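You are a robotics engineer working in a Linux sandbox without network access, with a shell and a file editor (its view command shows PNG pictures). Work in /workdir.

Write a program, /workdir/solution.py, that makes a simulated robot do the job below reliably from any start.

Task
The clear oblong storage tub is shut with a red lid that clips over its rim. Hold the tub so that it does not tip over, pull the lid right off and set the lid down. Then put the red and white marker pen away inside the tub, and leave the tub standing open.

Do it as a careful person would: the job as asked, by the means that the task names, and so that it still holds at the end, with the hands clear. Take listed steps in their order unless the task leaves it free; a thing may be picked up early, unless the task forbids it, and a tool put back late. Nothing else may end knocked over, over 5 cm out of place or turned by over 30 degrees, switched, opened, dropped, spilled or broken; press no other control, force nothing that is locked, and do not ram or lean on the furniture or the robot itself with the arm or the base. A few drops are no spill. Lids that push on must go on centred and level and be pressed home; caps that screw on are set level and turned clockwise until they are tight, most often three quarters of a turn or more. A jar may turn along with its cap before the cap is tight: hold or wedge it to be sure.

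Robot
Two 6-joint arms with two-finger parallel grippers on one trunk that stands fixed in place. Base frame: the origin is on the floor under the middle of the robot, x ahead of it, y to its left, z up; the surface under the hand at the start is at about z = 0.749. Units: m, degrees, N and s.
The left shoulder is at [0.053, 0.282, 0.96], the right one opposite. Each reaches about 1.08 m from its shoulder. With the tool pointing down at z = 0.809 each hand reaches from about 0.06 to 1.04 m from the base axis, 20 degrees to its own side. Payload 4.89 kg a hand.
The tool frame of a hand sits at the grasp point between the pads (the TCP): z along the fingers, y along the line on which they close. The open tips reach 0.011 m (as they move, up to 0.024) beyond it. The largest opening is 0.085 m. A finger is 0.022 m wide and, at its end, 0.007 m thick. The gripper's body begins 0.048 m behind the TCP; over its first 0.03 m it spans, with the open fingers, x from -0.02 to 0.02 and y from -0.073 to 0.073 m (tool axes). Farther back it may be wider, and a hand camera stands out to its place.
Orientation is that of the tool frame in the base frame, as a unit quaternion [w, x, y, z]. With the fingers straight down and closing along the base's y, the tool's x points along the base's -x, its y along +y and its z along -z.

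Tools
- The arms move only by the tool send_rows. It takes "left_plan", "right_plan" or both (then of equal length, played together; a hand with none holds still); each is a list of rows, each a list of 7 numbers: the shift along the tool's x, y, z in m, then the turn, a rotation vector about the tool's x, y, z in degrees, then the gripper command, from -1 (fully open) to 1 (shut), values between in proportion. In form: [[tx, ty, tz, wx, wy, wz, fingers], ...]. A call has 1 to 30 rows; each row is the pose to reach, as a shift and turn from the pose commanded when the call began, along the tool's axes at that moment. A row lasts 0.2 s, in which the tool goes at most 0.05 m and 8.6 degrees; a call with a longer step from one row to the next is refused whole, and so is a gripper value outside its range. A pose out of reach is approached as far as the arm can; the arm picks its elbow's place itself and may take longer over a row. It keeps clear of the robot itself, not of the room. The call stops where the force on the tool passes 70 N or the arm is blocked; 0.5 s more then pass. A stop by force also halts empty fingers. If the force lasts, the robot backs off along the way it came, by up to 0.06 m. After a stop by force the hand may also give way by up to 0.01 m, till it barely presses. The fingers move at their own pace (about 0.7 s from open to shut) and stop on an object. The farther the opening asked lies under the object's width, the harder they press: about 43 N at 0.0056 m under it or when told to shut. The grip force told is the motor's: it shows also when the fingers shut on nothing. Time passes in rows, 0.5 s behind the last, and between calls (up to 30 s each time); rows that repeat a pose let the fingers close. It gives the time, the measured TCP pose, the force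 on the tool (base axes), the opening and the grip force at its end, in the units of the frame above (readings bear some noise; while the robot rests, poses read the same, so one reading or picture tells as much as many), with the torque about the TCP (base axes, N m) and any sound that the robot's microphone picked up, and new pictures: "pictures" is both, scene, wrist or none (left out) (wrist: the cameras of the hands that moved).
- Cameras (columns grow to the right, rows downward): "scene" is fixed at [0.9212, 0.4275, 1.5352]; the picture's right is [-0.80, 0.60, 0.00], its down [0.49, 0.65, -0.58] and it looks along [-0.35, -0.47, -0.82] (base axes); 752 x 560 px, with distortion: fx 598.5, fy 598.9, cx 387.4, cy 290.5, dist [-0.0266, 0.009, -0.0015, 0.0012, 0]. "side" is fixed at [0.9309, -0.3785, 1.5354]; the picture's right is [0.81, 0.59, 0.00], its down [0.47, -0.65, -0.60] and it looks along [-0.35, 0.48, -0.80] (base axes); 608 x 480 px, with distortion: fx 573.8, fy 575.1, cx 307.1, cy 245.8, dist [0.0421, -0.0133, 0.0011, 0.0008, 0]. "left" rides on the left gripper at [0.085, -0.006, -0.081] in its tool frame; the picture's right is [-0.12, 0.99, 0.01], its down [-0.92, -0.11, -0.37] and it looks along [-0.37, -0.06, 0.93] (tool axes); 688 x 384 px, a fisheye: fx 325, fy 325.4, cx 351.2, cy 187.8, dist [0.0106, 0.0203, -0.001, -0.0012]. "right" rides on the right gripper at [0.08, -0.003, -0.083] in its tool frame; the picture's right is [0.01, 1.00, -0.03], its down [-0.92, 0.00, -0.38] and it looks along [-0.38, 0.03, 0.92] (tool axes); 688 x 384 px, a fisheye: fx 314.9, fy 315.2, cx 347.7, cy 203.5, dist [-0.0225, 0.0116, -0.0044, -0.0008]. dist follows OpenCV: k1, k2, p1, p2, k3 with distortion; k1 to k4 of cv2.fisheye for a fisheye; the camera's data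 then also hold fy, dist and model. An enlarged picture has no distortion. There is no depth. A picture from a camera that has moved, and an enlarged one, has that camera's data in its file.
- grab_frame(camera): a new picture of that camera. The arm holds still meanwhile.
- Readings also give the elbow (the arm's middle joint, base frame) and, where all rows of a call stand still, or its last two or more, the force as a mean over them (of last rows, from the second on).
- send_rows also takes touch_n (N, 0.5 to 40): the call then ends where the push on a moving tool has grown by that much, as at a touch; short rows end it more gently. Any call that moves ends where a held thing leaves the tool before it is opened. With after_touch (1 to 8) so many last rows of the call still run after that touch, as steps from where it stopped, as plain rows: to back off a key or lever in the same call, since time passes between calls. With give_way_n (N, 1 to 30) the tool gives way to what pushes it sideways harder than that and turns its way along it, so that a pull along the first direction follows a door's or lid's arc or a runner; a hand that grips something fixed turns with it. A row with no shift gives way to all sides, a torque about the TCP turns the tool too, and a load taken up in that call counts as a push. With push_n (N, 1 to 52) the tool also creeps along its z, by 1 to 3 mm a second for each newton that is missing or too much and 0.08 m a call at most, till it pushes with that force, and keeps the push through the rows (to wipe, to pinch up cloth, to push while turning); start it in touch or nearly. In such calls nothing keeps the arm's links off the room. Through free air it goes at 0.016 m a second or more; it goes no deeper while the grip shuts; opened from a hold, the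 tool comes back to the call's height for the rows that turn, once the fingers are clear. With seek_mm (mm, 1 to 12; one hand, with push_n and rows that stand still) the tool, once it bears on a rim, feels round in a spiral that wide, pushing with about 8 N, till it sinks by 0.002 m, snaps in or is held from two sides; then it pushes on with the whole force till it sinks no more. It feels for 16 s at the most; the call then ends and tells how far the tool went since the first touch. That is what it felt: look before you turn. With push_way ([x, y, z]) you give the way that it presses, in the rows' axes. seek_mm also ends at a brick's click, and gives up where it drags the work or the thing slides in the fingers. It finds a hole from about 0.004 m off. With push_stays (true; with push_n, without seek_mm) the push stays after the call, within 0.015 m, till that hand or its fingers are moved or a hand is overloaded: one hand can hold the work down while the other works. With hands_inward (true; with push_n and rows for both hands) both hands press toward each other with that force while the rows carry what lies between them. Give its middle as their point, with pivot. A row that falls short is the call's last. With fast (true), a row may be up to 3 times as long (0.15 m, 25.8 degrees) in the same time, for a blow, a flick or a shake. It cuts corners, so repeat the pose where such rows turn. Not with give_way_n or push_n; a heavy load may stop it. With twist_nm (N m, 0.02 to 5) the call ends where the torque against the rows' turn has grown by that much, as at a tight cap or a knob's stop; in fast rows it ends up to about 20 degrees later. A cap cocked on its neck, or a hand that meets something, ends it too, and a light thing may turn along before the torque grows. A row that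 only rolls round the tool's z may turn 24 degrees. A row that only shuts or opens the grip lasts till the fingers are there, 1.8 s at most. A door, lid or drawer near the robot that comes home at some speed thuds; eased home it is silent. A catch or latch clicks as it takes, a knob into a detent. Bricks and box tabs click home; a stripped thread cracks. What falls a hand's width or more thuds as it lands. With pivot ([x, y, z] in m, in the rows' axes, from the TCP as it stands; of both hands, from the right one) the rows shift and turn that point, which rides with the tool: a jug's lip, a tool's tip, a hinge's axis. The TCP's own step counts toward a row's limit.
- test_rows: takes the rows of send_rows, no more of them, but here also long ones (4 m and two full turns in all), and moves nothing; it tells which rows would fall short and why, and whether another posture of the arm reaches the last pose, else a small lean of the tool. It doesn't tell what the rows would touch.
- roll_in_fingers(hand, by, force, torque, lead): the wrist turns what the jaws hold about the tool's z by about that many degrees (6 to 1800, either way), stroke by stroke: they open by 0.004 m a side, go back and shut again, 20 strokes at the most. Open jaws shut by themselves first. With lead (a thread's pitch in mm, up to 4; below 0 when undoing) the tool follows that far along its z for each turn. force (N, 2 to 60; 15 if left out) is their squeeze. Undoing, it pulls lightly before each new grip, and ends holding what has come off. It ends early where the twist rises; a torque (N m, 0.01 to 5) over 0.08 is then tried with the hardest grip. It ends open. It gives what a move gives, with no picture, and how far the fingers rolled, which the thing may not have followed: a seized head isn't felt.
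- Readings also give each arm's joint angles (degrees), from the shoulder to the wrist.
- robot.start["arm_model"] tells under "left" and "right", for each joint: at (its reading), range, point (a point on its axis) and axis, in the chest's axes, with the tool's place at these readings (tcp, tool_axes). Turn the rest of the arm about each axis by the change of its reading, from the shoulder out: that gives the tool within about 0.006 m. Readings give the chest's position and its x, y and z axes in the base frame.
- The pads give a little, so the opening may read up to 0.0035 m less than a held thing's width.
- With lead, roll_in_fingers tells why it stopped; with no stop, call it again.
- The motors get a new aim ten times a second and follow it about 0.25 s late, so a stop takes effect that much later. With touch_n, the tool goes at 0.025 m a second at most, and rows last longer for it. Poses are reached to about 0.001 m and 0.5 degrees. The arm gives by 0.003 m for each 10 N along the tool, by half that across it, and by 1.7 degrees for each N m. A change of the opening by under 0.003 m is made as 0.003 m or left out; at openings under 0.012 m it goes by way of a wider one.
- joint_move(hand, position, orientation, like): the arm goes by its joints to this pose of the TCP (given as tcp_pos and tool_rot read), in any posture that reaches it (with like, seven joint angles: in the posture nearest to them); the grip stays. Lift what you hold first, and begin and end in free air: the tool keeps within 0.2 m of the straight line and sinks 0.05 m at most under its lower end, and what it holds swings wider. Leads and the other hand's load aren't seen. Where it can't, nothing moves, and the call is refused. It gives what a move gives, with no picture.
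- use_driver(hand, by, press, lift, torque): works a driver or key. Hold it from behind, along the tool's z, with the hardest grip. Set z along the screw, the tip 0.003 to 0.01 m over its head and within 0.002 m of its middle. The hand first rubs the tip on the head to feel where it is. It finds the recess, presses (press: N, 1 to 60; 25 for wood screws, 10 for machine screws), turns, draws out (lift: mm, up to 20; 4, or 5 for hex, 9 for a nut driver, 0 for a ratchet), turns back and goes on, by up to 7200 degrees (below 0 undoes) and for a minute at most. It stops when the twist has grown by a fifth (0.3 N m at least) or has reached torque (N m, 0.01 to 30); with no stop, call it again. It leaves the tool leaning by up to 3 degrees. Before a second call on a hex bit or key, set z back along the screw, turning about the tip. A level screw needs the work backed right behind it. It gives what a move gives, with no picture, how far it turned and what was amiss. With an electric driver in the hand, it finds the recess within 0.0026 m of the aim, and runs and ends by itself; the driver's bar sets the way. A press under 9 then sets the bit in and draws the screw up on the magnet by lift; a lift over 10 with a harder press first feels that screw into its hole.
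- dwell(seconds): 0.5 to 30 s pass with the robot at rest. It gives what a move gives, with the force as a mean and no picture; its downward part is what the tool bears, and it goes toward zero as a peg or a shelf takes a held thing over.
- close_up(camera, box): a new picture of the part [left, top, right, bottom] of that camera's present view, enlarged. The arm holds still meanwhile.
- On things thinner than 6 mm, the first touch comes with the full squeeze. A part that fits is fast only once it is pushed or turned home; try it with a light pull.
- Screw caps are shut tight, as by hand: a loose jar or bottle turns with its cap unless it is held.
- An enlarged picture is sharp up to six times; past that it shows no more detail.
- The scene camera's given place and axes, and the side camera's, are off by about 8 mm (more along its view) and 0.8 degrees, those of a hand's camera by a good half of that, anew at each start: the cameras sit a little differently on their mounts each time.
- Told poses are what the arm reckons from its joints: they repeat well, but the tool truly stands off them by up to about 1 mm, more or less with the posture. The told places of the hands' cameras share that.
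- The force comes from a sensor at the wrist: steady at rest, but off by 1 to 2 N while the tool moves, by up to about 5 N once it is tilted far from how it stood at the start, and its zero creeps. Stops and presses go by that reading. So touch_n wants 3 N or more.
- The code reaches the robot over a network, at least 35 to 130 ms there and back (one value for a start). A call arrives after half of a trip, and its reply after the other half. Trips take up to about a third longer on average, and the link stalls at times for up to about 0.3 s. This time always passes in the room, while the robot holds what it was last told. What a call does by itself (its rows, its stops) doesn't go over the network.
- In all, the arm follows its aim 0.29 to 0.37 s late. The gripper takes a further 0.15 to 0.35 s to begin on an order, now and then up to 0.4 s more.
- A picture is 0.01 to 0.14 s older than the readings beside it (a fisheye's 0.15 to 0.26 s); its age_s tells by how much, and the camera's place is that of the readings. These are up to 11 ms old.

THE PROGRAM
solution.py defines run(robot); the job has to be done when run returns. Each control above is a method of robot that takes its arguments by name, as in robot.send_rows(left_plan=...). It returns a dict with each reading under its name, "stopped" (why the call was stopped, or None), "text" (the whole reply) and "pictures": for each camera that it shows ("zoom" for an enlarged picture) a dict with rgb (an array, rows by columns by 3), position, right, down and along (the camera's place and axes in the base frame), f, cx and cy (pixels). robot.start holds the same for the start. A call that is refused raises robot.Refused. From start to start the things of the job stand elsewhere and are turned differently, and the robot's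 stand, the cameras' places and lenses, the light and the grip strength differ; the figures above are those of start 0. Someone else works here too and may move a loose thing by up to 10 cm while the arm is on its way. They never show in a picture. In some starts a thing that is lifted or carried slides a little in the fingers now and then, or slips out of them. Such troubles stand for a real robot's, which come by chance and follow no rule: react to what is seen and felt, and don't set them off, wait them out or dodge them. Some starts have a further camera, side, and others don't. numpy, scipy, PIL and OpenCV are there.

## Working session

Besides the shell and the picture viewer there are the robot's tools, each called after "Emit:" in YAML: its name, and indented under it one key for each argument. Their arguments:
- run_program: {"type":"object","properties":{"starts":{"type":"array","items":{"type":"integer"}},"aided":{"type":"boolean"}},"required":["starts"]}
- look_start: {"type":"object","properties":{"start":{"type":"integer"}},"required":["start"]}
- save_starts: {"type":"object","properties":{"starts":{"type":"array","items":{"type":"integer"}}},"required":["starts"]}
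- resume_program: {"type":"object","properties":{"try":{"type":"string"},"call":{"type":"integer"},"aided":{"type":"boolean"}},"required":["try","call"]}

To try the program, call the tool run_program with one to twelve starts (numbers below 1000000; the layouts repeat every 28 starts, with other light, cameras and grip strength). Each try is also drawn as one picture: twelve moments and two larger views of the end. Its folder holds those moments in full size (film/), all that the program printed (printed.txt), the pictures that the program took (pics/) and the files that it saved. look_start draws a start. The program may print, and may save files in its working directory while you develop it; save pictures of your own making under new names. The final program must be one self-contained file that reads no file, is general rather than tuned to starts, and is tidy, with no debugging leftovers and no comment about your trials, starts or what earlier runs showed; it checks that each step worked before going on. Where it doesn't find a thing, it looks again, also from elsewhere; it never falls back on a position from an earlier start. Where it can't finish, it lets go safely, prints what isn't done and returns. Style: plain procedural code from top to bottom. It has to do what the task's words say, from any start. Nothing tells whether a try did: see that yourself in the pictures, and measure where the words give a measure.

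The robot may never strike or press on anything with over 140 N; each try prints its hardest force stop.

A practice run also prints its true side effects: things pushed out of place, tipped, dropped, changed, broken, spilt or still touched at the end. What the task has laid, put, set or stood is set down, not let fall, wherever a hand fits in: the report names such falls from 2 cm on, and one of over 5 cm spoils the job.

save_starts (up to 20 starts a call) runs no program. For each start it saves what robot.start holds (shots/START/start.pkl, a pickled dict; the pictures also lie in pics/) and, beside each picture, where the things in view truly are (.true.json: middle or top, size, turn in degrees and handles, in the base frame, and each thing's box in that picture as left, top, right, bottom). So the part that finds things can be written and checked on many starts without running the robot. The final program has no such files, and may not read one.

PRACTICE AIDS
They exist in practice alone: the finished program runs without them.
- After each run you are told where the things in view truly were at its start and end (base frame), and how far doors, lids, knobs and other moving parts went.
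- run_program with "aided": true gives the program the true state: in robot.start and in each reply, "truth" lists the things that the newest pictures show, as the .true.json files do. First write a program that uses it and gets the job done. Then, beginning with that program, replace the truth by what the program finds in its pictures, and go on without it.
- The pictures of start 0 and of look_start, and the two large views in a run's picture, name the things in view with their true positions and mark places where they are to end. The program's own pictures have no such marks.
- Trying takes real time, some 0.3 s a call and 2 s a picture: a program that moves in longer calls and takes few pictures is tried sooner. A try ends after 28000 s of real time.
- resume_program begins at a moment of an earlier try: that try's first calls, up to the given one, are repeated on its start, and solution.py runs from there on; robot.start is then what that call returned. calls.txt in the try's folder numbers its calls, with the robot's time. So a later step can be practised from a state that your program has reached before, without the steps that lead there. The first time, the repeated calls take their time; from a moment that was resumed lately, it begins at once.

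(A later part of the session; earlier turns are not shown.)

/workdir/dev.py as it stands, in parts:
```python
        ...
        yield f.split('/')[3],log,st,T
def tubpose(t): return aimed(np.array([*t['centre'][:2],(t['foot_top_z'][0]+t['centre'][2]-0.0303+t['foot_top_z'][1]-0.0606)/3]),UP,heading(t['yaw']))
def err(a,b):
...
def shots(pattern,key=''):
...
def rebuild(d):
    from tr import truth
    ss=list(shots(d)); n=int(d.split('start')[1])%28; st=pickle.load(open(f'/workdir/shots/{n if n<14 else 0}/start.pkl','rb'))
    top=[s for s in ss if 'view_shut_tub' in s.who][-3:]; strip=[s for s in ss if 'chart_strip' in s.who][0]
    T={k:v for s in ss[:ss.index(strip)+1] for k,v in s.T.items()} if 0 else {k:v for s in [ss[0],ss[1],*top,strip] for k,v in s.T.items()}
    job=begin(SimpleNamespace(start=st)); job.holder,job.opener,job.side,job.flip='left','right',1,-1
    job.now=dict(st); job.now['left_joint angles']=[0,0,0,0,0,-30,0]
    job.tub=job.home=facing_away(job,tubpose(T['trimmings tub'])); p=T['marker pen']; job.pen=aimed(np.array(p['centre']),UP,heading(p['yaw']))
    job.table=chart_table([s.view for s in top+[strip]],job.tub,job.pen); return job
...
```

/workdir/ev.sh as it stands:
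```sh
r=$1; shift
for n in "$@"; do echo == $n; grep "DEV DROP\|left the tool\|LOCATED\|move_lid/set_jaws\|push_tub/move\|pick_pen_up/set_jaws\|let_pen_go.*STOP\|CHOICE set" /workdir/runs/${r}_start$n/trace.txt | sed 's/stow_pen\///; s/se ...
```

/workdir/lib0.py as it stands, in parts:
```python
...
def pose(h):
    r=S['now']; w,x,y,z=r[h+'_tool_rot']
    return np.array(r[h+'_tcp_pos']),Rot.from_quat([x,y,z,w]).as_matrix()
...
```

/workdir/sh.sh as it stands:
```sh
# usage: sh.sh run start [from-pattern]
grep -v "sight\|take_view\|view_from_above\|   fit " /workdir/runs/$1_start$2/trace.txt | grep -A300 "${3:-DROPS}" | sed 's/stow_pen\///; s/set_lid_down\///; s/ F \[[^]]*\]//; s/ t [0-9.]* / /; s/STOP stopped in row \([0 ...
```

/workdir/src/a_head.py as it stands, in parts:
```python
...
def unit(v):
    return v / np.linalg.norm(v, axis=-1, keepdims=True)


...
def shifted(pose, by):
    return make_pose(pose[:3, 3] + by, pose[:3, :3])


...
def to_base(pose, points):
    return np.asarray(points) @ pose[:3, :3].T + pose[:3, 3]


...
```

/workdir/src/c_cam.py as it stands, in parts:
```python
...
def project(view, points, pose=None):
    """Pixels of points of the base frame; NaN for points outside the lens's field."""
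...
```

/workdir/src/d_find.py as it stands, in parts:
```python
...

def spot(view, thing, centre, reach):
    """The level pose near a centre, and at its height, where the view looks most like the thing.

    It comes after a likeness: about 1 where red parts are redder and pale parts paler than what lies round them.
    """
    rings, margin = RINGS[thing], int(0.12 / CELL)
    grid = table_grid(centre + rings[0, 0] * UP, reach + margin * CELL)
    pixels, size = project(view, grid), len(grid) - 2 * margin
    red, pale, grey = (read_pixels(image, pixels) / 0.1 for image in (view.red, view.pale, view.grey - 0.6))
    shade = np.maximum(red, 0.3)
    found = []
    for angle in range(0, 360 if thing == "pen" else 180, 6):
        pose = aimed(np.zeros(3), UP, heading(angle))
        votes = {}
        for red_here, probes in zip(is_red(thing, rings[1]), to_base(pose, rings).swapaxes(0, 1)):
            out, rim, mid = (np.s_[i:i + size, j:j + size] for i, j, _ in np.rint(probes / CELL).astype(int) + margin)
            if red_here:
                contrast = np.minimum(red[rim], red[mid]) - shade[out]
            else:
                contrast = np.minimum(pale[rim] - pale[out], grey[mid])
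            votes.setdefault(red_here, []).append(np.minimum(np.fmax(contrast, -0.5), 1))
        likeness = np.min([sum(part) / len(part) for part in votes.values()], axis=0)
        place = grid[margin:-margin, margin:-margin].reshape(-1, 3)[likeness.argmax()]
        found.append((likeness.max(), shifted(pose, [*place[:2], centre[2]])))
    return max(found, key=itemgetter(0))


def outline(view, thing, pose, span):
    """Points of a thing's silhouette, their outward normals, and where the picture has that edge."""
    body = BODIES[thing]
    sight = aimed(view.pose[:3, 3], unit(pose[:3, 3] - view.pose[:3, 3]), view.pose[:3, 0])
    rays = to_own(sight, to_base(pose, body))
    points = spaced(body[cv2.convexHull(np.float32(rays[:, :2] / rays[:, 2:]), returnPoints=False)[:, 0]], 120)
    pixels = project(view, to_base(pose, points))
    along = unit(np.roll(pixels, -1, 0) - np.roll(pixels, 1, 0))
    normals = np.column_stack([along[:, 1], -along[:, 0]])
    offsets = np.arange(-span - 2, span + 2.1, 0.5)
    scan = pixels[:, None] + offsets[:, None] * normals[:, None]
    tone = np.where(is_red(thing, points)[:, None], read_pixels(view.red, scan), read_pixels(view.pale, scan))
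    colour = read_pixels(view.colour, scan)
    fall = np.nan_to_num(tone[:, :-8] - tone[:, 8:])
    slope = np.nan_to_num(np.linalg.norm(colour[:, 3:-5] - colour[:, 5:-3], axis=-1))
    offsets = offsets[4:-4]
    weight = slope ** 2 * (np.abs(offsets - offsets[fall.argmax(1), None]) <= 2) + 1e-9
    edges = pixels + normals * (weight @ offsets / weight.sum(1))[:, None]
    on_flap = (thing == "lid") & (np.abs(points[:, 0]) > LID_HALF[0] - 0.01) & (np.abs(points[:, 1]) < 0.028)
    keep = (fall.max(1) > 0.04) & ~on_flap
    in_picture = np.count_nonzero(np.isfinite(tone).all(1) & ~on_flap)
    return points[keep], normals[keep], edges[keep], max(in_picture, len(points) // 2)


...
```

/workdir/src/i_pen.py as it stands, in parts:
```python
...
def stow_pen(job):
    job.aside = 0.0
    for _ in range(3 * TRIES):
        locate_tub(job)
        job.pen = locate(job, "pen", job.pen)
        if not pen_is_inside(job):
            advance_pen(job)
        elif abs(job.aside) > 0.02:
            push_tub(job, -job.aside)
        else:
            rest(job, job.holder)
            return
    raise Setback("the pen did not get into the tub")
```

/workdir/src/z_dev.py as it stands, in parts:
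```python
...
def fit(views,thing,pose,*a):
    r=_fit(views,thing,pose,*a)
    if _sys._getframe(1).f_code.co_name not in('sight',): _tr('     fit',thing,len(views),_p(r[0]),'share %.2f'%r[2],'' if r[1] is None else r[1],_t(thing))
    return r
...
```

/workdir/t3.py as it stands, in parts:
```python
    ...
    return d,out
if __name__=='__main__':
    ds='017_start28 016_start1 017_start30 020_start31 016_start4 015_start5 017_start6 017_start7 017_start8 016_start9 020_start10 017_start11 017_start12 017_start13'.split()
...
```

Emit:
run_program:
  starts: [62,63,64,65,67,68]
  aided: true

```text
start 62: the program ran to its end; ended at 181 s after 86 calls; force stops 0; side effects: trimmings tub was pushed out of place; picture: runs/025_start62/film.png
truly, at the start (base frame, m): trimmings tub middle [0.81, 0.124, 0.778], turned -59.0 degrees; marker pen middle [0.545, -0.082, 0.757], turned -164.0 degrees; small spray bottle trigger middle [0.7, -0.276, 0.928], turned to -0.0 degrees (shut 0.0, open 20.0); small spray bottle middle [0.695, -0.306, 0.86], turned -101.0 degrees; box lid middle [0.848, -0.209, 0.843], turned -122.0 degrees; lid middle [0.81, 0.124, 0.807], turned -59.0 degrees; hand vacuum power button middle [0.512, -0.524, 0.9], slid to -0.0 (shut 0.0, open 0.002)
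truly, at the end (base frame, m): trimmings tub middle [0.451, -0.198, 0.778], turned -15.0 degrees; marker pen middle [0.545, -0.082, 0.757], turned -164.0 degrees; hand vacuum power button middle [0.511, -0.53, 0.9], slid to -0.0 (shut 0.0, open 0.002); hand vacuum middle [0.541, -0.456, 0.824], turned -112.0 degrees; small spray bottle trigger middle [0.7, -0.276, 0.928], turned to -0.0 degrees (shut 0.0, open 20.0); ball of twine middle [1.071, 0.247, 0.783], turned 167.0 degrees
truly, parts that move: small spray bottle trigger turns from 0 (shut) to 20 (open) degrees: -0 at the start, -0 to -0 on the way, -0 at the end; hand vacuum power button slides from 0 (shut) to 2 (open) mm: -0 at the start, -0 to -0 on the way, -0 at the end; kitchen scale tare button slides from 0 (shut) to 2 (open) mm: -0 at the start, -0 to -0 on the way, -0 at the end; ink pad lid turns from 0 (shut) to 178 (open) degrees: -0 at the start, -0 to -0 on the way, -0 at the end
Stopped, because the open tub was not seen standing on the table. Not done: putting the pen into the tub.

start 63: the program ran to its end; ended at 207 s after 107 calls; force stops 0; side effects: none; picture: runs/025_start63/film.png
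truly, at the start (base frame, m): trimmings tub middle [0.874, 0.157, 0.783], turned -25.0 degrees; marker pen middle [0.784, -0.026, 0.762], turned 140.0 degrees; small spray bottle trigger middle [0.809, -0.214, 0.933], turned to -0.0 degrees (shut 0.0, open 20.0); small spray bottle middle [0.83, -0.236, 0.866], turned -45.0 degrees; box lid middle [0.928, -0.132, 0.848], turned -115.0 degrees; lid middle [0.874, 0.157, 0.813], turned -25.0 degrees
truly, at the end (base frame, m): trimmings tub middle [0.875, 0.157, 0.784], turned -24.0 degrees; marker pen middle [0.877, 0.158, 0.766], turned 156.0 degrees; hand vacuum power button middle [0.634, -0.52, 0.905], slid to -0.0 (shut 0.0, open 0.002); hand vacuum middle [0.668, -0.447, 0.829], turned -115.0 degrees
truly, parts that move: small spray bottle trigger turns from 0 (shut) to 20 (open) degrees: -0 at the start, -0 to -0 on the way, -0 at the end; hand vacuum power button slides from 0 (shut) to 2 (open) mm: -0 at the start, -0 to -0 on the way, -0 at the end; glue gun power key slides from 0 (shut) to 2 (open) mm: -0 at the start, -0 to -0 on the way, -0 at the end; glue gun trigger slides from 0 (shut) to 11 (open) mm: -0 at the start, -0 to -0 on the way, -0 at the end; kitchen scale tare button slides from 0 (shut) to 2 (open) mm: -0 at the start, -0 to -0 on the way, -0 at the end; top pedestal drawer slides from 0 (shut) to 455 (open) mm: 0 at the start, 0 to 0 on the way, 0 at the end
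The lid lies on the table, and the pen is inside the open tub.

start 64: the program ran to its end; ended at 206 s after 105 calls; force stops 0; side effects: none; picture: runs/025_start64/film.png
truly, at the start (base frame, m): trimmings tub middle [0.849, 0.117, 0.79], turned -48.0 degrees; marker pen middle [0.729, -0.038, 0.769], turned -61.0 degrees; small spray bottle trigger middle [0.763, -0.276, 0.94], turned to -0.0 degrees (shut 0.0, open 20.0); small spray bottle middle [0.763, -0.306, 0.872], turned -89.0 degrees; lid middle [0.849, 0.117, 0.819], turned -48.0 degrees; box lid middle [0.902, -0.202, 0.85], turned -131.0 degrees
truly, at the end (base frame, m): trimmings tub middle [0.85, 0.117, 0.79], turned -48.0 degrees; marker pen middle [0.848, 0.113, 0.771], turned -46.0 degrees; hand vacuum power button middle [0.588, -0.542, 0.912], slid to -0.0 (shut 0.0, open 0.002); hand vacuum middle [0.607, -0.464, 0.835], turned -103.0 degrees; small spray bottle trigger middle [0.763, -0.276, 0.94], turned to -0.0 degrees (shut 0.0, open 20.0)
truly, parts that move: small spray bottle trigger turns from 0 (shut) to 20 (open) degrees: -0 at the start, -0 to -0 on the way, -0 at the end; hand vacuum power button slides from 0 (shut) to 2 (open) mm: -0 at the start, -0 to -0 on the way, -0 at the end; kitchen scale tare button slides from 0 (shut) to 2 (open) mm: -0 at the start, -0 to -0 on the way, -0 at the end; top pedestal drawer slides from 0 (shut) to 455 (open) mm: 0 at the start, 0 to 0 on the way, 0 at the end; glue gun trigger slides from 0 (shut) to 11 (open) mm: -0 at the start, -0 to -0 on the way, -0 at the end; glue gun power key slides from 0 (shut) to 2 (open) mm: -0 at the start, -0 to -0 on the way, -0 at the end
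The lid lies on the table, and the pen is inside the open tub.

start 65: the program ran to its end; ended at 35 s after 28 calls; force stops 0; side effects: none; picture: runs/025_start65/film.png
truly, at the start (base frame, m): trimmings tub middle [0.572, 0.601, 0.771], turned -3.0 degrees; marker pen middle [0.584, 0.317, 0.75], turned -7.0 degrees; hand vacuum power button middle [0.729, -0.086, 0.893], slid to -0.0 (shut 0.0, open 0.002); lid middle [0.572, 0.601, 0.8], turned -3.0 degrees; hand vacuum middle [0.709, -0.009, 0.817], turned -76.0 degrees; small spray bottle trigger middle [0.73, 0.269, 0.921], turned to -0.0 degrees (shut 0.0, open 20.0); small spray bottle middle [0.755, 0.252, 0.853], turned -33.0 degrees; ball of twine middle [0.661, 0.83, 0.777], turned -49.0 degrees
truly, at the end (base frame, m): trimmings tub middle [0.572, 0.601, 0.771], turned -3.0 degrees; marker pen middle [0.584, 0.317, 0.75], turned -7.0 degrees; lid middle [0.572, 0.601, 0.8], turned -3.0 degrees; small spray bottle trigger middle [0.73, 0.269, 0.921], turned to -0.0 degrees (shut 0.0, open 20.0); gold sequin jar cap middle [0.848, 0.56, 0.814], turned -141.0 degrees; ball of twine middle [0.661, 0.83, 0.777], turned -49.0 degrees; gold sequin jar middle [0.848, 0.56, 0.779], turned -141.0 degrees; box lid middle [0.827, 0.355, 0.832], turned -129.0 degrees
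truly, parts that move: hand vacuum power button slides from 0 (shut) to 2 (open) mm: -0 at the start, -0 to -0 on the way, -0 at the end; small spray bottle trigger turns from 0 (shut) to 20 (open) degrees: -0 at the start, -0 to -0 on the way, -0 at the end
Stopped, because the tub could not be gripped. Not done: holding the tub, pulling the lid off, setting the lid down, putting the pen into the tub.

start 67: the program ran to its end; ended at 341 s after 179 calls; force stops 0; side effects: none; picture: runs/025_start67/film.png
truly, at the start (base frame, m): trimmings tub middle [0.828, 0.121, 0.788], turned -60.0 degrees; marker pen middle [0.584, -0.1, 0.766], turned 72.0 degrees; small spray bottle trigger middle [0.745, -0.229, 0.938], turned to -0.0 degrees (shut 0.0, open 20.0); small spray bottle middle [0.756, -0.258, 0.87], turned -69.0 degrees; lid middle [0.828, 0.121, 0.817], turned -60.0 degrees; box lid middle [0.874, -0.187, 0.855], turned -149.0 degrees; hand vacuum power button middle [0.491, -0.521, 0.909], slid to -0.0 (shut 0.0, open 0.002); gift box middle [0.874, -0.187, 0.806], turned -149.0 degrees; hand vacuum middle [0.558, -0.477, 0.833], turned -147.0 degrees
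truly, at the end (base frame, m): trimmings tub middle [0.829, 0.12, 0.788], turned -60.0 degrees; marker pen middle [0.831, 0.119, 0.771], turned 123.0 degrees; hand vacuum power button middle [0.491, -0.521, 0.909], slid to -0.0 (shut 0.0, open 0.002); hand vacuum middle [0.558, -0.477, 0.833], turned -147.0 degrees; small spray bottle trigger middle [0.745, -0.229, 0.938], turned to -0.0 degrees (shut 0.0, open 20.0)
truly, parts that move: small spray bottle trigger turns from 0 (shut) to 20 (open) degrees: -0 at the start, -0 to -0 on the way, -0 at the end; hand vacuum power button slides from 0 (shut) to 2 (open) mm: -0 at the start, -0 to -0 on the way, -0 at the end; kitchen scale tare button slides from 0 (shut) to 2 (open) mm: -0 at the start, -0 to -0 on the way, -0 at the end; glue gun trigger slides from 0 (shut) to 11 (open) mm: -0 at the start, -0 to -0 on the way, -0 at the end; glue gun power key slides from 0 (shut) to 2 (open) mm: -0 at the start, -0 to -0 on the way, -0 at the end
The lid lies on the table, and the pen is inside the open tub.

start 68: the program ran to its end; ended at 364 s after 196 calls; force stops 0; side effects: none; picture: runs/025_start68/film.png
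truly, at the start (base frame, m): trimmings tub middle [0.856, 0.216, 0.79], turned -42.0 degrees; marker pen middle [0.597, -0.089, 0.769], turned -130.0 degrees; small spray bottle trigger middle [0.806, -0.189, 0.94], turned to -0.0 degrees (shut 0.0, open 20.0); lid middle [0.856, 0.216, 0.819], turned -42.0 degrees; small spray bottle middle [0.833, -0.204, 0.872], turned -29.0 degrees; hand vacuum power button middle [0.604, -0.474, 0.912], slid to -0.0 (shut 0.0, open 0.002); hand vacuum middle [0.639, -0.402, 0.836], turned -116.0 degrees
truly, at the end (base frame, m): trimmings tub middle [0.857, 0.216, 0.79], turned -42.0 degrees; marker pen middle [0.858, 0.216, 0.773], turned -45.0 degrees; hand vacuum power button middle [0.604, -0.474, 0.912], slid to -0.0 (shut 0.0, open 0.002); hand vacuum middle [0.639, -0.402, 0.836], turned -116.0 degrees; lid middle [0.504, -0.235, 0.773], turned -42.0 degrees
truly, parts that move: small spray bottle trigger turns from 0 (shut) to 20 (open) degrees: -0 at the start, -0 to -0 on the way, -0 at the end; hand vacuum power button slides from 0 (shut) to 2 (open) mm: -0 at the start, -0 to -0 on the way, -0 at the end; glue gun trigger slides from 0 (shut) to 11 (open) mm: -0 at the start, -0 to -0 on the way, -0 at the end; glue gun power key slides from 0 (shut) to 2 (open) mm: -0 at the start, -0 to -0 on the way, -0 at the end; kitchen scale tare button slides from 0 (shut) to 2 (open) mm: -0 at the start, -0 to -0 on the way, -0 at the end; ink pad lid turns from 0 (shut) to 178 (open) degrees: -0 at the start, -0 to -0 on the way, -0 at the end
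The lid lies on the table, and the pen is inside the open tub.
```

```bash
cd /workdir; sh sh.sh 025 62 "CHOICE set" | head -34; echo; sed -n 8,30p runs/025_start65/trace.txt | cut -c1-230
```

```text
     CHOICE set the lid down [0.48, 0.13, -75.0] room 0.024 1.0s
36 lay_lid/move r [0.6625, 0.042, 0.8835] w 0.0 STOP DEV DROP 
37 withdraw_opener/unclamp/move r [0.6729, 0.0464, 0.8979] w 0.0361  
38 withdraw_opener/unclamp/travel/move r [0.6372, 0.0298, 0.8986] w 0.0361  
39 withdraw_opener/move r [0.6373, 0.0296, 0.9275] w 0.0361  
40 withdraw_opener/swing_to r [0.5482, -0.0067, 1.0553] w 0.0361  
43 withdraw_opener/rest/swing_to r [0.3895, -0.4201, 1.0997] w 0.0361  
45 release_tub/slide_tub/travel/move l [0.783, 0.1672, 0.7691] w 0.0775  
46 release_tub/leave_tub/set_jaws l [0.783, 0.1673, 0.7691] w 0.0851  
47 release_tub/leave_tub/travel/move l [0.7443, 0.2305, 0.7685] w 0.0851  
48 release_tub/leave_tub/travel/move l [0.7336, 0.2474, 0.9279] w 0.0851  
     LOCATED lid [0.7431 0.055  0.7541] yaw 116.6 pitch -1.4 tilt 2 | true [0.743, 0.056, 0.761] -63.0 tilt 3 z [0.748, 0.775]
     CHOICE reach down to a loose thing ['left', 1.0, 0.0, 0.0, 0.0] room 0.099 0.0s
55 settle_lid/move_lid/hover_over/swing_to l [0.7856, 0.0693, 0.9039] w 0.0851  
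57 settle_lid/move_lid/hover_over/travel/move l [0.7805, 0.0745, 0.8149] w 0.0369  
58 settle_lid/move_lid/reach_down/move l [0.7809, 0.0745, 0.7889] w 0.0369 TOUCH 12
59 settle_lid/move_lid/set_jaws l [0.7809, 0.0743, 0.7906] w 0.0152  
     CHOICE set the lid down [0.54, 0.12, 30.0] room 0.017 1.6s
60 settle_lid/move_lid/move l [0.5753, -0.1355, 0.8258] w 0.0148  
61 settle_lid/move_lid/move l [0.4705, -0.2468, 0.8286] w 0.0148  
62 settle_lid/move_lid/move l [0.4689, -0.2469, 0.7903] w 0.0152 TOUCH 16
63 settle_lid/move_lid/set_jaws l [0.4689, -0.2469, 0.7903] w 0.0361  
64 settle_lid/move_lid/rise_open/move l [0.4701, -0.2474, 0.8982] w 0.0361  
65 settle_lid/move_lid/rise_open/set_jaws l [0.4701, -0.2475, 0.8982] w 0.0851  
     LOCATED lid [ 0.4573 -0.2972  0.7404] yaw 164.7 pitch -2.4 tilt 23 | true [0.456, -0.29, 0.761] -15.0 tilt 3 z [0.748, 0.775]
81 let_go/set_jaws r [0.3901, -0.4203, 1.0996] w 0.0479  
82 let_go/move r [0.3903, -0.4198, 1.1995] w 0.0479  
83 let_go/set_jaws l [0.8158, 0.2428, 1.0419] w 0.0851  
84 let_go/move l [0.8158, 0.2429, 1.1413] w 0.0851  

7 hold_tub/view_shut_tub/take_view left
     sight lid 0.28 [0.5642 0.5972 0.801 ] yaw -2.4 pitch 0.0 | true [0.572, 0.601, 0.8] -3.0 tilt 0 z [0.792, 0.808]
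8 hold_tub/view_shut_tub/search/look/take_view scene
     sight lid 0.69 [0.5739 0.612  0.801 ] yaw 178.3 pitch 0.0 | true [0.572, 0.601, 0.8] -3.0 tilt 0 z [0.792, 0.808]
9 hold_tub/view_shut_tub/swing_to l t 10.4 [0.5436, 0.5663, 0.9824] F [-0.1, 0.0, 0.5] w 0.0853  
11 hold_tub/view_shut_tub/take_view left
     sight lid 0.36 [0.5643 0.5972 0.801 ] yaw -2.4 pitch 0.0 | true [0.572, 0.601, 0.8] -3.0 tilt 0 z [0.792, 0.808]
12 hold_tub/view_shut_tub/search/look/take_view scene
     sight lid 0.68 [0.5739 0.612  0.801 ] yaw 178.3 pitch 0.0 | true [0.572, 0.601, 0.8] -3.0 tilt 0 z [0.792, 0.808]
13 hold_tub/view_shut_tub/swing_to l t 13.4 [0.5436, 0.5663, 0.9824] F [-0.1, 0.2, 0.2] w 0.0853  
15 hold_tub/view_shut_tub/take_view left
     sight lid 0.35 [0.5644 0.5973 0.801 ] yaw -2.4 pitch 0.0 | true [0.572, 0.601, 0.8] -3.0 tilt 0 z [0.792, 0.808]
16 hold_tub/view_shut_tub/search/look/take_view scene
     sight lid 0.70 [0.5738 0.612  0.801 ] yaw 178.3 pitch 0.0 | true [0.572, 0.601, 0.8] -3.0 tilt 0 z [0.792, 0.808]
17 hold_tub/view_shut_tub/swing_to l t 16.4 [0.5436, 0.5663, 0.9824] F [-0.3, 0.3, 0.4] w 0.0853  
19 hold_tub/view_shut_tub/take_view left
     sight lid 0.31 [0.5644 0.5973 0.801 ] yaw -2.3 pitch 0.0 | true [0.572, 0.601, 0.8] -3.0 tilt 0 z [0.792, 0.808]
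20 hold_tub/view_shut_tub/search/look/take_view scene
     sight lid 0.69 [0.5739 0.612  0.801 ] yaw 178.3 pitch 0.0 | true [0.572, 0.601, 0.8] -3.0 tilt 0 z [0.792, 0.808]
21 hold_tub/view_shut_tub/swing_to l t 19.3 [0.5436, 0.5663, 0.9824] F [-0.3, 0.0, 0.4] w 0.0853  
23 hold_tub/view_shut_tub/take_view left
     sight lid 0.28 [0.5644 0.5974 0.801 ] yaw -2.4 pitch 0.0 | true [0.572, 0.601, 0.8] -3.0 tilt 0 z [0.792, 0.808]
24 hold_tub/view_shut_tub/search/look/take_view scene
```

```bash
cd /workdir; for n in 67 68; do echo == $n; grep "DEV DROP\|left the tool\|LOCATED\|move_lid/set_jaws\|push_tub/move\|pinch_pen/set_jaws\|let_pen_go.*STOP\|CHOICE" runs/025_start$n/trace.txt | sed 's/stow_pen\///; s/set_lid_down\///; s/ F \[[^]]*\]//; s/ t [0-9.]* / /; s/STOP stopped in row \([0-9]*\) ([a-z]* hand): the force on the tool changed.*/TOUCH \1/; s/LOCATED \(...\) .*| true/\1/' | cut -c1-125 | head -30; done
```

```text
== 67
     CHOICE reach the lid with the other hand [0.0, 0.0, 0.0] room 0.044 0.0s
     CHOICE set the lid down [0.46, 0.19, -90.0] room 0.022 1.6s
33 lay_lid/move r [0.674, 0.0225, 0.891] w 0.0 STOP DEV DROP 
     lid [0.715, 0.041, 0.77] -33.0 tilt 5 z [0.754, 0.786]
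     pen [0.584, -0.1, 0.766] 72.0 tilt 0 z [0.757, 0.775]
     CHOICE reach down to a loose thing ['left', 1.0, 0.0, 0.0, 0.0] room 0.070 0.0s
66 advance_pen/pinch_pen/set_jaws l [0.5814, -0.1013, 0.7821] w 0.0163  
     CHOICE bring the pen to the tub [-1.0, 0.0] room 0.059 0.0s
68 advance_pen/put_pen_in/move l [0.7767, 0.0604, 0.8657] w 0.0 STOP DEV DROP 
     pen [0.799, 0.07, 0.767] 122.0 tilt 72 z [0.755, 0.78]
     CHOICE reach down to a loose thing ['left', 1.0, 0.0, 0.0, 0.0] room -0.013 0.8s
     CHOICE reach down to a loose thing ['left', 1.0, 0.0, 0.0, 0.0] room 0.110 0.0s
84 advance_pen/push_tub/move l [0.9087, 0.1665, 0.8058] w 0.0551  
85 advance_pen/push_tub/move l [0.8884, 0.1558, 0.8058] w 0.0551  
     pen [0.799, 0.07, 0.767] 122.0 tilt 72 z [0.755, 0.78]
     CHOICE reach down to a loose thing ['left', 1.0, 0.0, 0.0, 0.05] room 0.012 0.6s
103 advance_pen/pinch_pen/set_jaws l [0.7714, 0.113, 0.782] w 0.0178  
     CHOICE fetch the pen [0.36, 0.0] room 0.045 0.3s
     pen [0.64, -0.107, 0.767] 122.0 tilt 72 z [0.755, 0.78]
     CHOICE reach down to a loose thing ['left', 1.0, 0.0, 0.0, 0.0] room 0.056 0.0s
124 advance_pen/pinch_pen/set_jaws l [0.6398, -0.1067, 0.7819] w 0.0163  
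     CHOICE bring the pen to the tub [-1.0, 0.0] room 0.053 0.0s
129 advance_pen/put_pen_in/let_pen_go/move l [0.8883, 0.1521, 0.7956] w 0.0163 TOUCH 21
     pen [0.888, 0.152, 0.771] 119.0 tilt 72 z [0.759, 0.784]
     CHOICE reach down to a loose thing ['left', 1.0, 0.0, 0.0, 0.0] room 0.058 0.0s
     pen [0.888, 0.152, 0.771] 119.0 tilt 72 z [0.759, 0.784]
     CHOICE reach down to a loose thing ['left', 1.0, 0.0, 0.0, 0.0] room 0.117 0.0s
162 push_tub/move l [0.8079, 0.1084, 0.8051] w 0.0551  
163 push_tub/move l [0.8276, 0.1202, 0.8056] w 0.0551  
     pen [0.831, 0.119, 0.771] 123.0 tilt 72 z [0.759, 0.784]
== 68
     CHOICE reach the lid with the other hand [0.0, 0.0, -5.0] room 0.031 0.0s
     CHOICE set the lid down [0.2, 0.12, -45.0] room 0.027 1.8s
38 lay_lid/move r [0.7467, 0.1069, 0.8992] w 0.0 STOP DEV DROP 
     lid [0.823, 0.143, 0.798] -34.0 tilt 40 z [0.76, 0.835]
     CHOICE reach down to a loose thing ['left', 1.0, 0.0, 0.0, 0.0] room 0.065 0.0s
61 settle_lid/move_lid/set_jaws l [0.8383, 0.1664, 0.8475] w 0.0168  
     CHOICE set the lid down [0.58, 0.12, 0.0] room 0.024 0.1s
62 settle_lid/move_lid/move l [0.818, 0.1434, 0.8819] w 0.0 STOP stopped in row 6 (left hand): the held thing left the tool; 
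63 settle_lid/move_lid/set_jaws l [0.8179, 0.1434, 0.882] w 0.036  
     lid [0.816, 0.143, 0.798] -33.0 tilt 40 z [0.76, 0.835]
     CHOICE reach down to a loose thing ['left', 1.0, 0.0, 0.0, 0.0] room 0.069 0.0s
76 settle_lid/move_lid/set_jaws l [0.8316, 0.1671, 0.8478] w 0.0168  
     CHOICE set the lid down [0.58, 0.12, 0.0] room 0.024 0.1s
80 settle_lid/move_lid/set_jaws l [0.5255, -0.2106, 0.822] w 0.036  
     lid [0.504, -0.235, 0.773] -42.0 tilt 3 z [0.76, 0.787]
     pen [0.398, -0.299, 0.769] -157.0 tilt 0 z [0.76, 0.778]
     CHOICE reach down to a loose thing ['left', -1.0, 0.0, 0.0, 0.0] room 0.046 0.0s
120 advance_pen/pinch_pen/set_jaws l [0.3973, -0.301, 0.7842] w 0.0164  
     CHOICE bring the pen to the tub [-1.0, 0.0] room 0.046 0.1s
123 advance_pen/put_pen_in/move l [0.8206, 0.1761, 0.8681] w 0.0 STOP DEV DROP 
     pen [0.798, 0.157, 0.769] -43.0 tilt 0 z [0.76, 0.778]
     CHOICE reach down to a loose thing ['left', 1.0, 0.0, 10.0, 0.0] room -0.003 0.7s
     CHOICE reach down to a loose thing ['left', 1.0, 0.0, 0.0, 0.0] room 0.086 0.0s
139 advance_pen/push_tub/move l [0.9189, 0.2866, 0.8075] w 0.0548  
140 advance_pen/push_tub/move l [0.9036, 0.2686, 0.8076] w 0.0548  
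     pen [0.798, 0.157, 0.769] -43.0 tilt 0 z [0.76, 0.778]
     CHOICE reach down to a loose thing ['left', -1.0, 0.0, 0.0, 0.0] room 0.051 0.0s
158 advance_pen/pinch_pen/set_jaws l [0.7996, 0.1573, 0.7841] w 0.0164  
     CHOICE bring the pen to the tub [-1.0, 0.0] room 0.062 0.0s
162 advance_pen/put_pen_in/let_pen_go/move l [0.9037, 0.2672, 0.7979] w 0.0164 TOUCH 20
```

```bash
cd /workdir; python3 - <<'E'
from dev import *
ims=[]
def draw(s,thing,pose,span=3):
    im=np.uint8(s.view.lens['rgb'][:,:,::-1]).copy(); c=project(s.view,pose[:3,3]); k=3
    x0,y0=int(max(c[0]-130,0)),int(max(c[1]-100,0)); im=cv2.resize(cv2.copyMakeBorder(im,0,200,0,260,0)[y0:y0+200,x0:x0+260],None,fx=k,fy=k,interpolation=cv2.INTER_CUBIC)
    pts,nor,edges,_=outline(s.view,thing,pose,span)
    for p,e in zip(project(s.view,to_base(pose,pts)),edges):
        cv2.circle(im,tuple(np.int32((p+.5-[x0,y0])*k)),1,(0,255,0),-1); cv2.circle(im,tuple(np.int32((e+.5-[x0,y0])*k)),1,(255,0,0),-1)
    return im
for s in shots('025_start65'):
    if s.name.endswith(('/11','/8')):
        sc,p=spot(s.view,'lid',np.array([0.574,0.612,0.801]),0.35); print(sc,p[:3,3])
        ray=unit(p[:3,3]-s.view.pose[:3,3])
        for sl in np.arange(-0.039,0.04,0.0065): print(round(sl,4),round(fit([s.view],'lid',shifted(p,sl*ray))[2],2),end='; ')
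        q,_,sh=fit([s.view],'lid',p,(0,1,2,5)); print(q[:3,3],sh)
        ims.append(draw(s,'lid',fit([s.view],'lid',p)[0],12))
cv2.imwrite('m0.png',np.hstack(ims))
# spread of mounts
M=[]
for d in sorted(glob.glob('runs/0[12]*')):
    try: log=pickle.load(open(d+'/log.pkl','rb')); m=[l[5] for l in log if l[2]=='left'][-1]; M.append((d.split('start')[1],m))
    except Exception: pass
M=np.array(list(dict(M).values())); print(M.std(0),np.abs(M).max(0))
E
```

```text
0.775 [0.572 0.61  0.801]
-0.039 0.52; -0.0325 0.39; -0.026 0.41; -0.0195 0.47; -0.013 0.49; -0.0065 0.6; -0.0 0.79; 0.0065 0.95; 0.013 0.94; 0.0195 0.95; 0.026 0.95; 0.0325 0.86; 0.039 0.7; [0.5669 0.6102 0.7847] 0.9518072289156626
0.48569828 [0.56  0.594 0.801]
-0.039 0.33; -0.0325 0.34; -0.026 0.37; -0.0195 0.38; -0.013 0.38; -0.0065 0.41; -0.0 0.42; 0.0065 0.54; 0.013 0.82; 0.0195 0.97; 0.026 0.59; 0.0325 0.63; 0.039 0.46; [0.5656 0.6032 0.7852] 0.978494623655914
[0.0035 0.0028 0.0059 0.2839 0.2681 0.3047] [0.0068 0.0068 0.0139 0.795  0.7829 0.69  ]
```

View /workdir/m0.png

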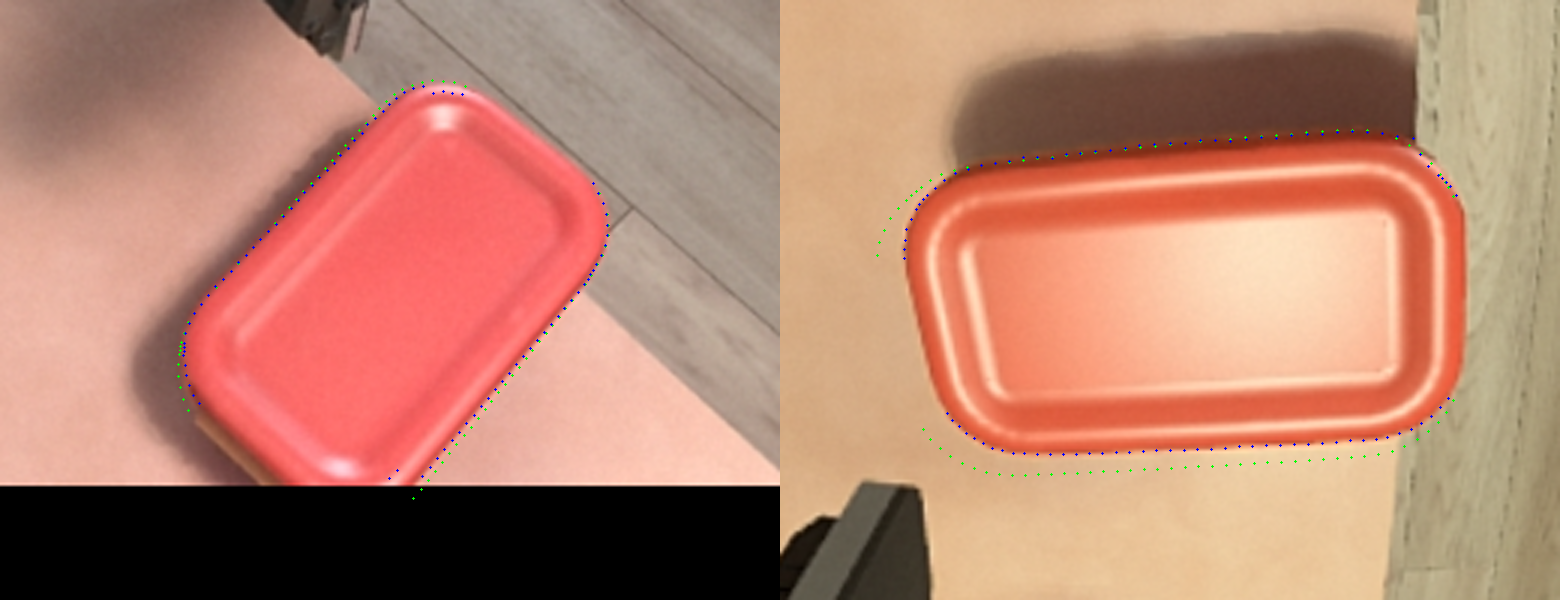

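```bash
cd /workdir; cat > t4.py <<'E'
import dev,inspect
from dev import *
from multiprocessing import Pool
NAME={'lid':'lid','tub':'trimmings tub','pen':'marker pen'}
src=open('src/d_find.py').read(); src=src[src.index('def spot'):src.index('def outline')]
src=src.replace('def spot(view, thing, centre, reach)','def spot2(view, thing, centre, reach, avoid)').replace('        place = grid[margin','        likeness = np.where(np.linalg.norm(grid[margin:-margin, margin:-margin,:2]-avoid[:2],axis=-1)<0.13,-1,likeness)\n        place = grid[margin')
exec(src)
def rate(view,thing,sc,p):
    if sc<0.15: return sc,0,0,0,p[:3,3]
    q,_,sh=fit([view],thing,p,(0,1,2,5)); return sc,fit([view],thing,p)[2],sh,q[2,3]-p[2,3],p[:3,3]
def work(d):
    out=[]; T={}; ss=list(shots(d)); T={k:v for s in ss[:8][::-1] for k,v in s.T.items()}; seen=set()
    for s in ss:
        T.update(s.T); z=T['trimmings tub']['foot_top_z'][0]; jobs=[]
        if 'survey' in s.who and s.cam not in seen: seen.add(s.cam); jobs=[('lid',0.801,0.6),('pen',0.759,0.6)]
        elif s.who.endswith('view_shut_tub/take_view'): jobs=[('lid',0.801,0.35)]
        elif 'chart_strip' in s.who: jobs=[('pen',z+0.009,0.25)]
        elif 'withdraw_opener' in s.who and T['lid']['tilt']<6: jobs=[('lid',z+0.006,0.2)]
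        elif 'locate_tub' in s.who: jobs=[('tub',z,0.35)]
        for thing,h,reach in jobs:
            if NAME[thing] not in T: continue
            c=np.r_[T[NAME[thing]]['centre'][:2],h]
            out.append((s.name,s.who.split('/')[-2] if 'locate' not in s.who else 'locate_tub',s.cam,thing,NAME[thing] in s.T,rate(s.view,thing,*spot(s.view,thing,c,0.04)),rate(s.view,thing,*spot2(s.view,thing,c,reach,c)),s.file))
    return out
if __name__=='__main__':
    ds={d.split('start')[1]:d[5:] for d in sorted(glob.glob('runs/0*')) if int(d[5:8])>=16 and glob.glob(d+'/log.pkl')}
    with Pool() as p: res=sum(p.map(work,list(ds.values()),1),[])
    pickle.dump(res,open('res4.pkl','wb')); print(len(ds),len(res))
E
time python3 t4.py
```

```text
37 383
real	1m15.562s
user	2m25.803s
sys	0m1.971s
```

```bash
cd /workdir; cat > t5.py <<'E'
import pickle,numpy as np,collections
res=pickle.load(open('res4.pkl','rb')); G=collections.defaultdict(list)
for r in res: G[r[3],r[1],r[2] in('left','right')].append(r)
f=lambda x:'%.2f/%.2f/%.2f/%+.0f'%(x[0],x[1],x[2],x[3]*1000)
for k,v in G.items():
    print('##',k,len(v))
    t=sorted([r for r in v if r[4]],key=lambda r:r[5][0]*max(r[5][1:3]))[:5]; print('  true ',*[r[0].split('start')[1]+':'+f(r[5]) for r in t])
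    t=sorted(v,key=lambda r:-r[6][0]*max(r[6][1:3]))[:5]; print('  false',*[r[0].split('start')[1]+':'+f(r[6]) for r in t])
E
python3 t5.py
```

```text
## ('lid', 'look', False) 45
  true  66/3:0.90/0.64/0.76/-31 7/1:0.70/0.93/1.00/+5 65/1:0.76/0.80/0.95/-16 34/1:0.93/0.83/0.81/+7 68/1:1.00/0.70/0.83/-24
  false 4/1:0.75/0.49/0.54/-34 41/1:0.76/0.47/0.48/+101 88/1:0.59/0.42/0.62/+66 34/3:0.76/0.47/0.47/-36 35/3:0.63/0.40/0.57/+92
## ('pen', 'look', False) 45
  true  56/1:0.47/0.32/0.25/+250 66/3:0.57/0.62/0.66/+18 35/1:0.72/0.64/0.72/-12 62/1:0.67/0.89/0.84/-37 34/1:0.65/0.92/0.97/+15
  false 66/3:0.68/0.38/0.60/-297 56/1:0.69/0.56/0.58/-116 60/1:0.64/0.62/0.56/-824 34/1:0.73/0.49/0.43/-57 67/1:0.57/0.33/0.62/+136
## ('lid', 'view_shut_tub', True) 125
  true  65/7:0.44/0.41/0.98/-16 65/23:0.45/0.41/0.98/-16 65/19:0.48/0.41/0.99/-16 65/11:0.52/0.41/0.98/-16 65/15:0.52/0.42/0.99/-16
  false 62/14:0.89/0.47/0.62/-9 6/13:0.86/0.48/0.64/-28 8/13:0.77/0.42/0.71/-21 35/11:0.74/0.65/0.68/+11 11/13:0.82/0.42/0.61/+40
## ('pen', 'chart_strip', True) 36
  true  40/52:0.31/0.96/0.99/+12 30/25:0.69/1.00/0.99/+4 68/26:0.72/0.91/0.98/+11 86/25:0.72/1.00/1.00/+3 1/25:0.76/0.98/0.97/-1
  false 28/25:0.72/0.61/0.62/-6 58/52:0.66/0.35/0.62/-318 60/25:0.61/0.41/0.67/-299 86/25:0.60/0.38/0.65/-201 4/25:0.61/0.41/0.60/-407
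## ('tub', 'locate_tub', True) 114
  true  62/77:-0.50/0.00/0.00/+0 62/80:0.39/0.47/0.45/-62 32/73:0.53/0.38/0.47/+12 62/74:0.53/0.89/0.85/-3 4/73:0.79/0.70/0.71/-2
  false 11/63:0.66/0.63/0.84/-50 67/168:0.82/0.64/0.67/-1 63/97:0.78/0.64/0.69/-2 67/111:0.77/0.58/0.69/-6 67/73:0.80/0.67/0.63/-0
## ('lid', 'withdraw_opener', True) 16
  true  57/68:0.46/0.72/0.71/+0 40/68:0.65/0.79/0.77/+1 67/39:0.65/0.80/0.78/-5 37/45:0.70/0.83/0.89/+7 59/43:0.69/0.80/0.92/-9
  false 57/68:0.63/0.63/0.66/-8 59/43:0.66/0.44/0.52/+53 60/41:0.29/0.50/0.57/+67 62/42:0.27/0.41/0.59/-130 67/39:0.44/0.19/0.29/+129
## ('lid', 'look', True) 1
  true  66/4:0.46/0.35/0.60/-38
  false 66/4:0.70/0.39/0.43/-3
## ('pen', 'look', True) 1
  true  66/4:0.92/0.74/0.75/+3
  false 66/4:0.61/0.41/0.42/+48
```

```bash
cd /workdir; python3 - <<'E'
from dev import *
res=pickle.load(open('res4.pkl','rb')); ims=[]
want=[('11/63','tub'),('67/168','tub'),('32/73','tub'),('62/74','tub'),('57/68','lid'),('40/52','pen'),('56/1','pen'),('66/3','pen'),('28/25','pen')]
for w,t in want:
    r=[r for r in res if r[0].endswith('start'+w) and r[3]==t][0]
    s=[s for s in shots(r[0].split('/')[0]) if s.name==r[0]][0]; im=cv2.imread(s.file)
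    for x,c in((r[5],(0,255,0)),(r[6],(255,0,0))):
        p=project(s.view,x[4])
        if np.isfinite(p).all(): cv2.circle(im,tuple(np.int32(p)),22,c,1)
    cv2.putText(im,w+t,(5,20),0,0.7,(0,255,255),2); h,w_=im.shape[:2]; k=min(620/w_,400/h); im=cv2.resize(im,None,fx=k,fy=k,interpolation=cv2.INTER_AREA); ims.append(cv2.copyMakeBorder(im,0,400-im.shape[0],0,620-im.shape[1],0))
cv2.imwrite('m0.png',np.vstack([np.hstack(ims[i:i+3]) for i in(0,3,6)]))
E
```

```text
(no output)
```

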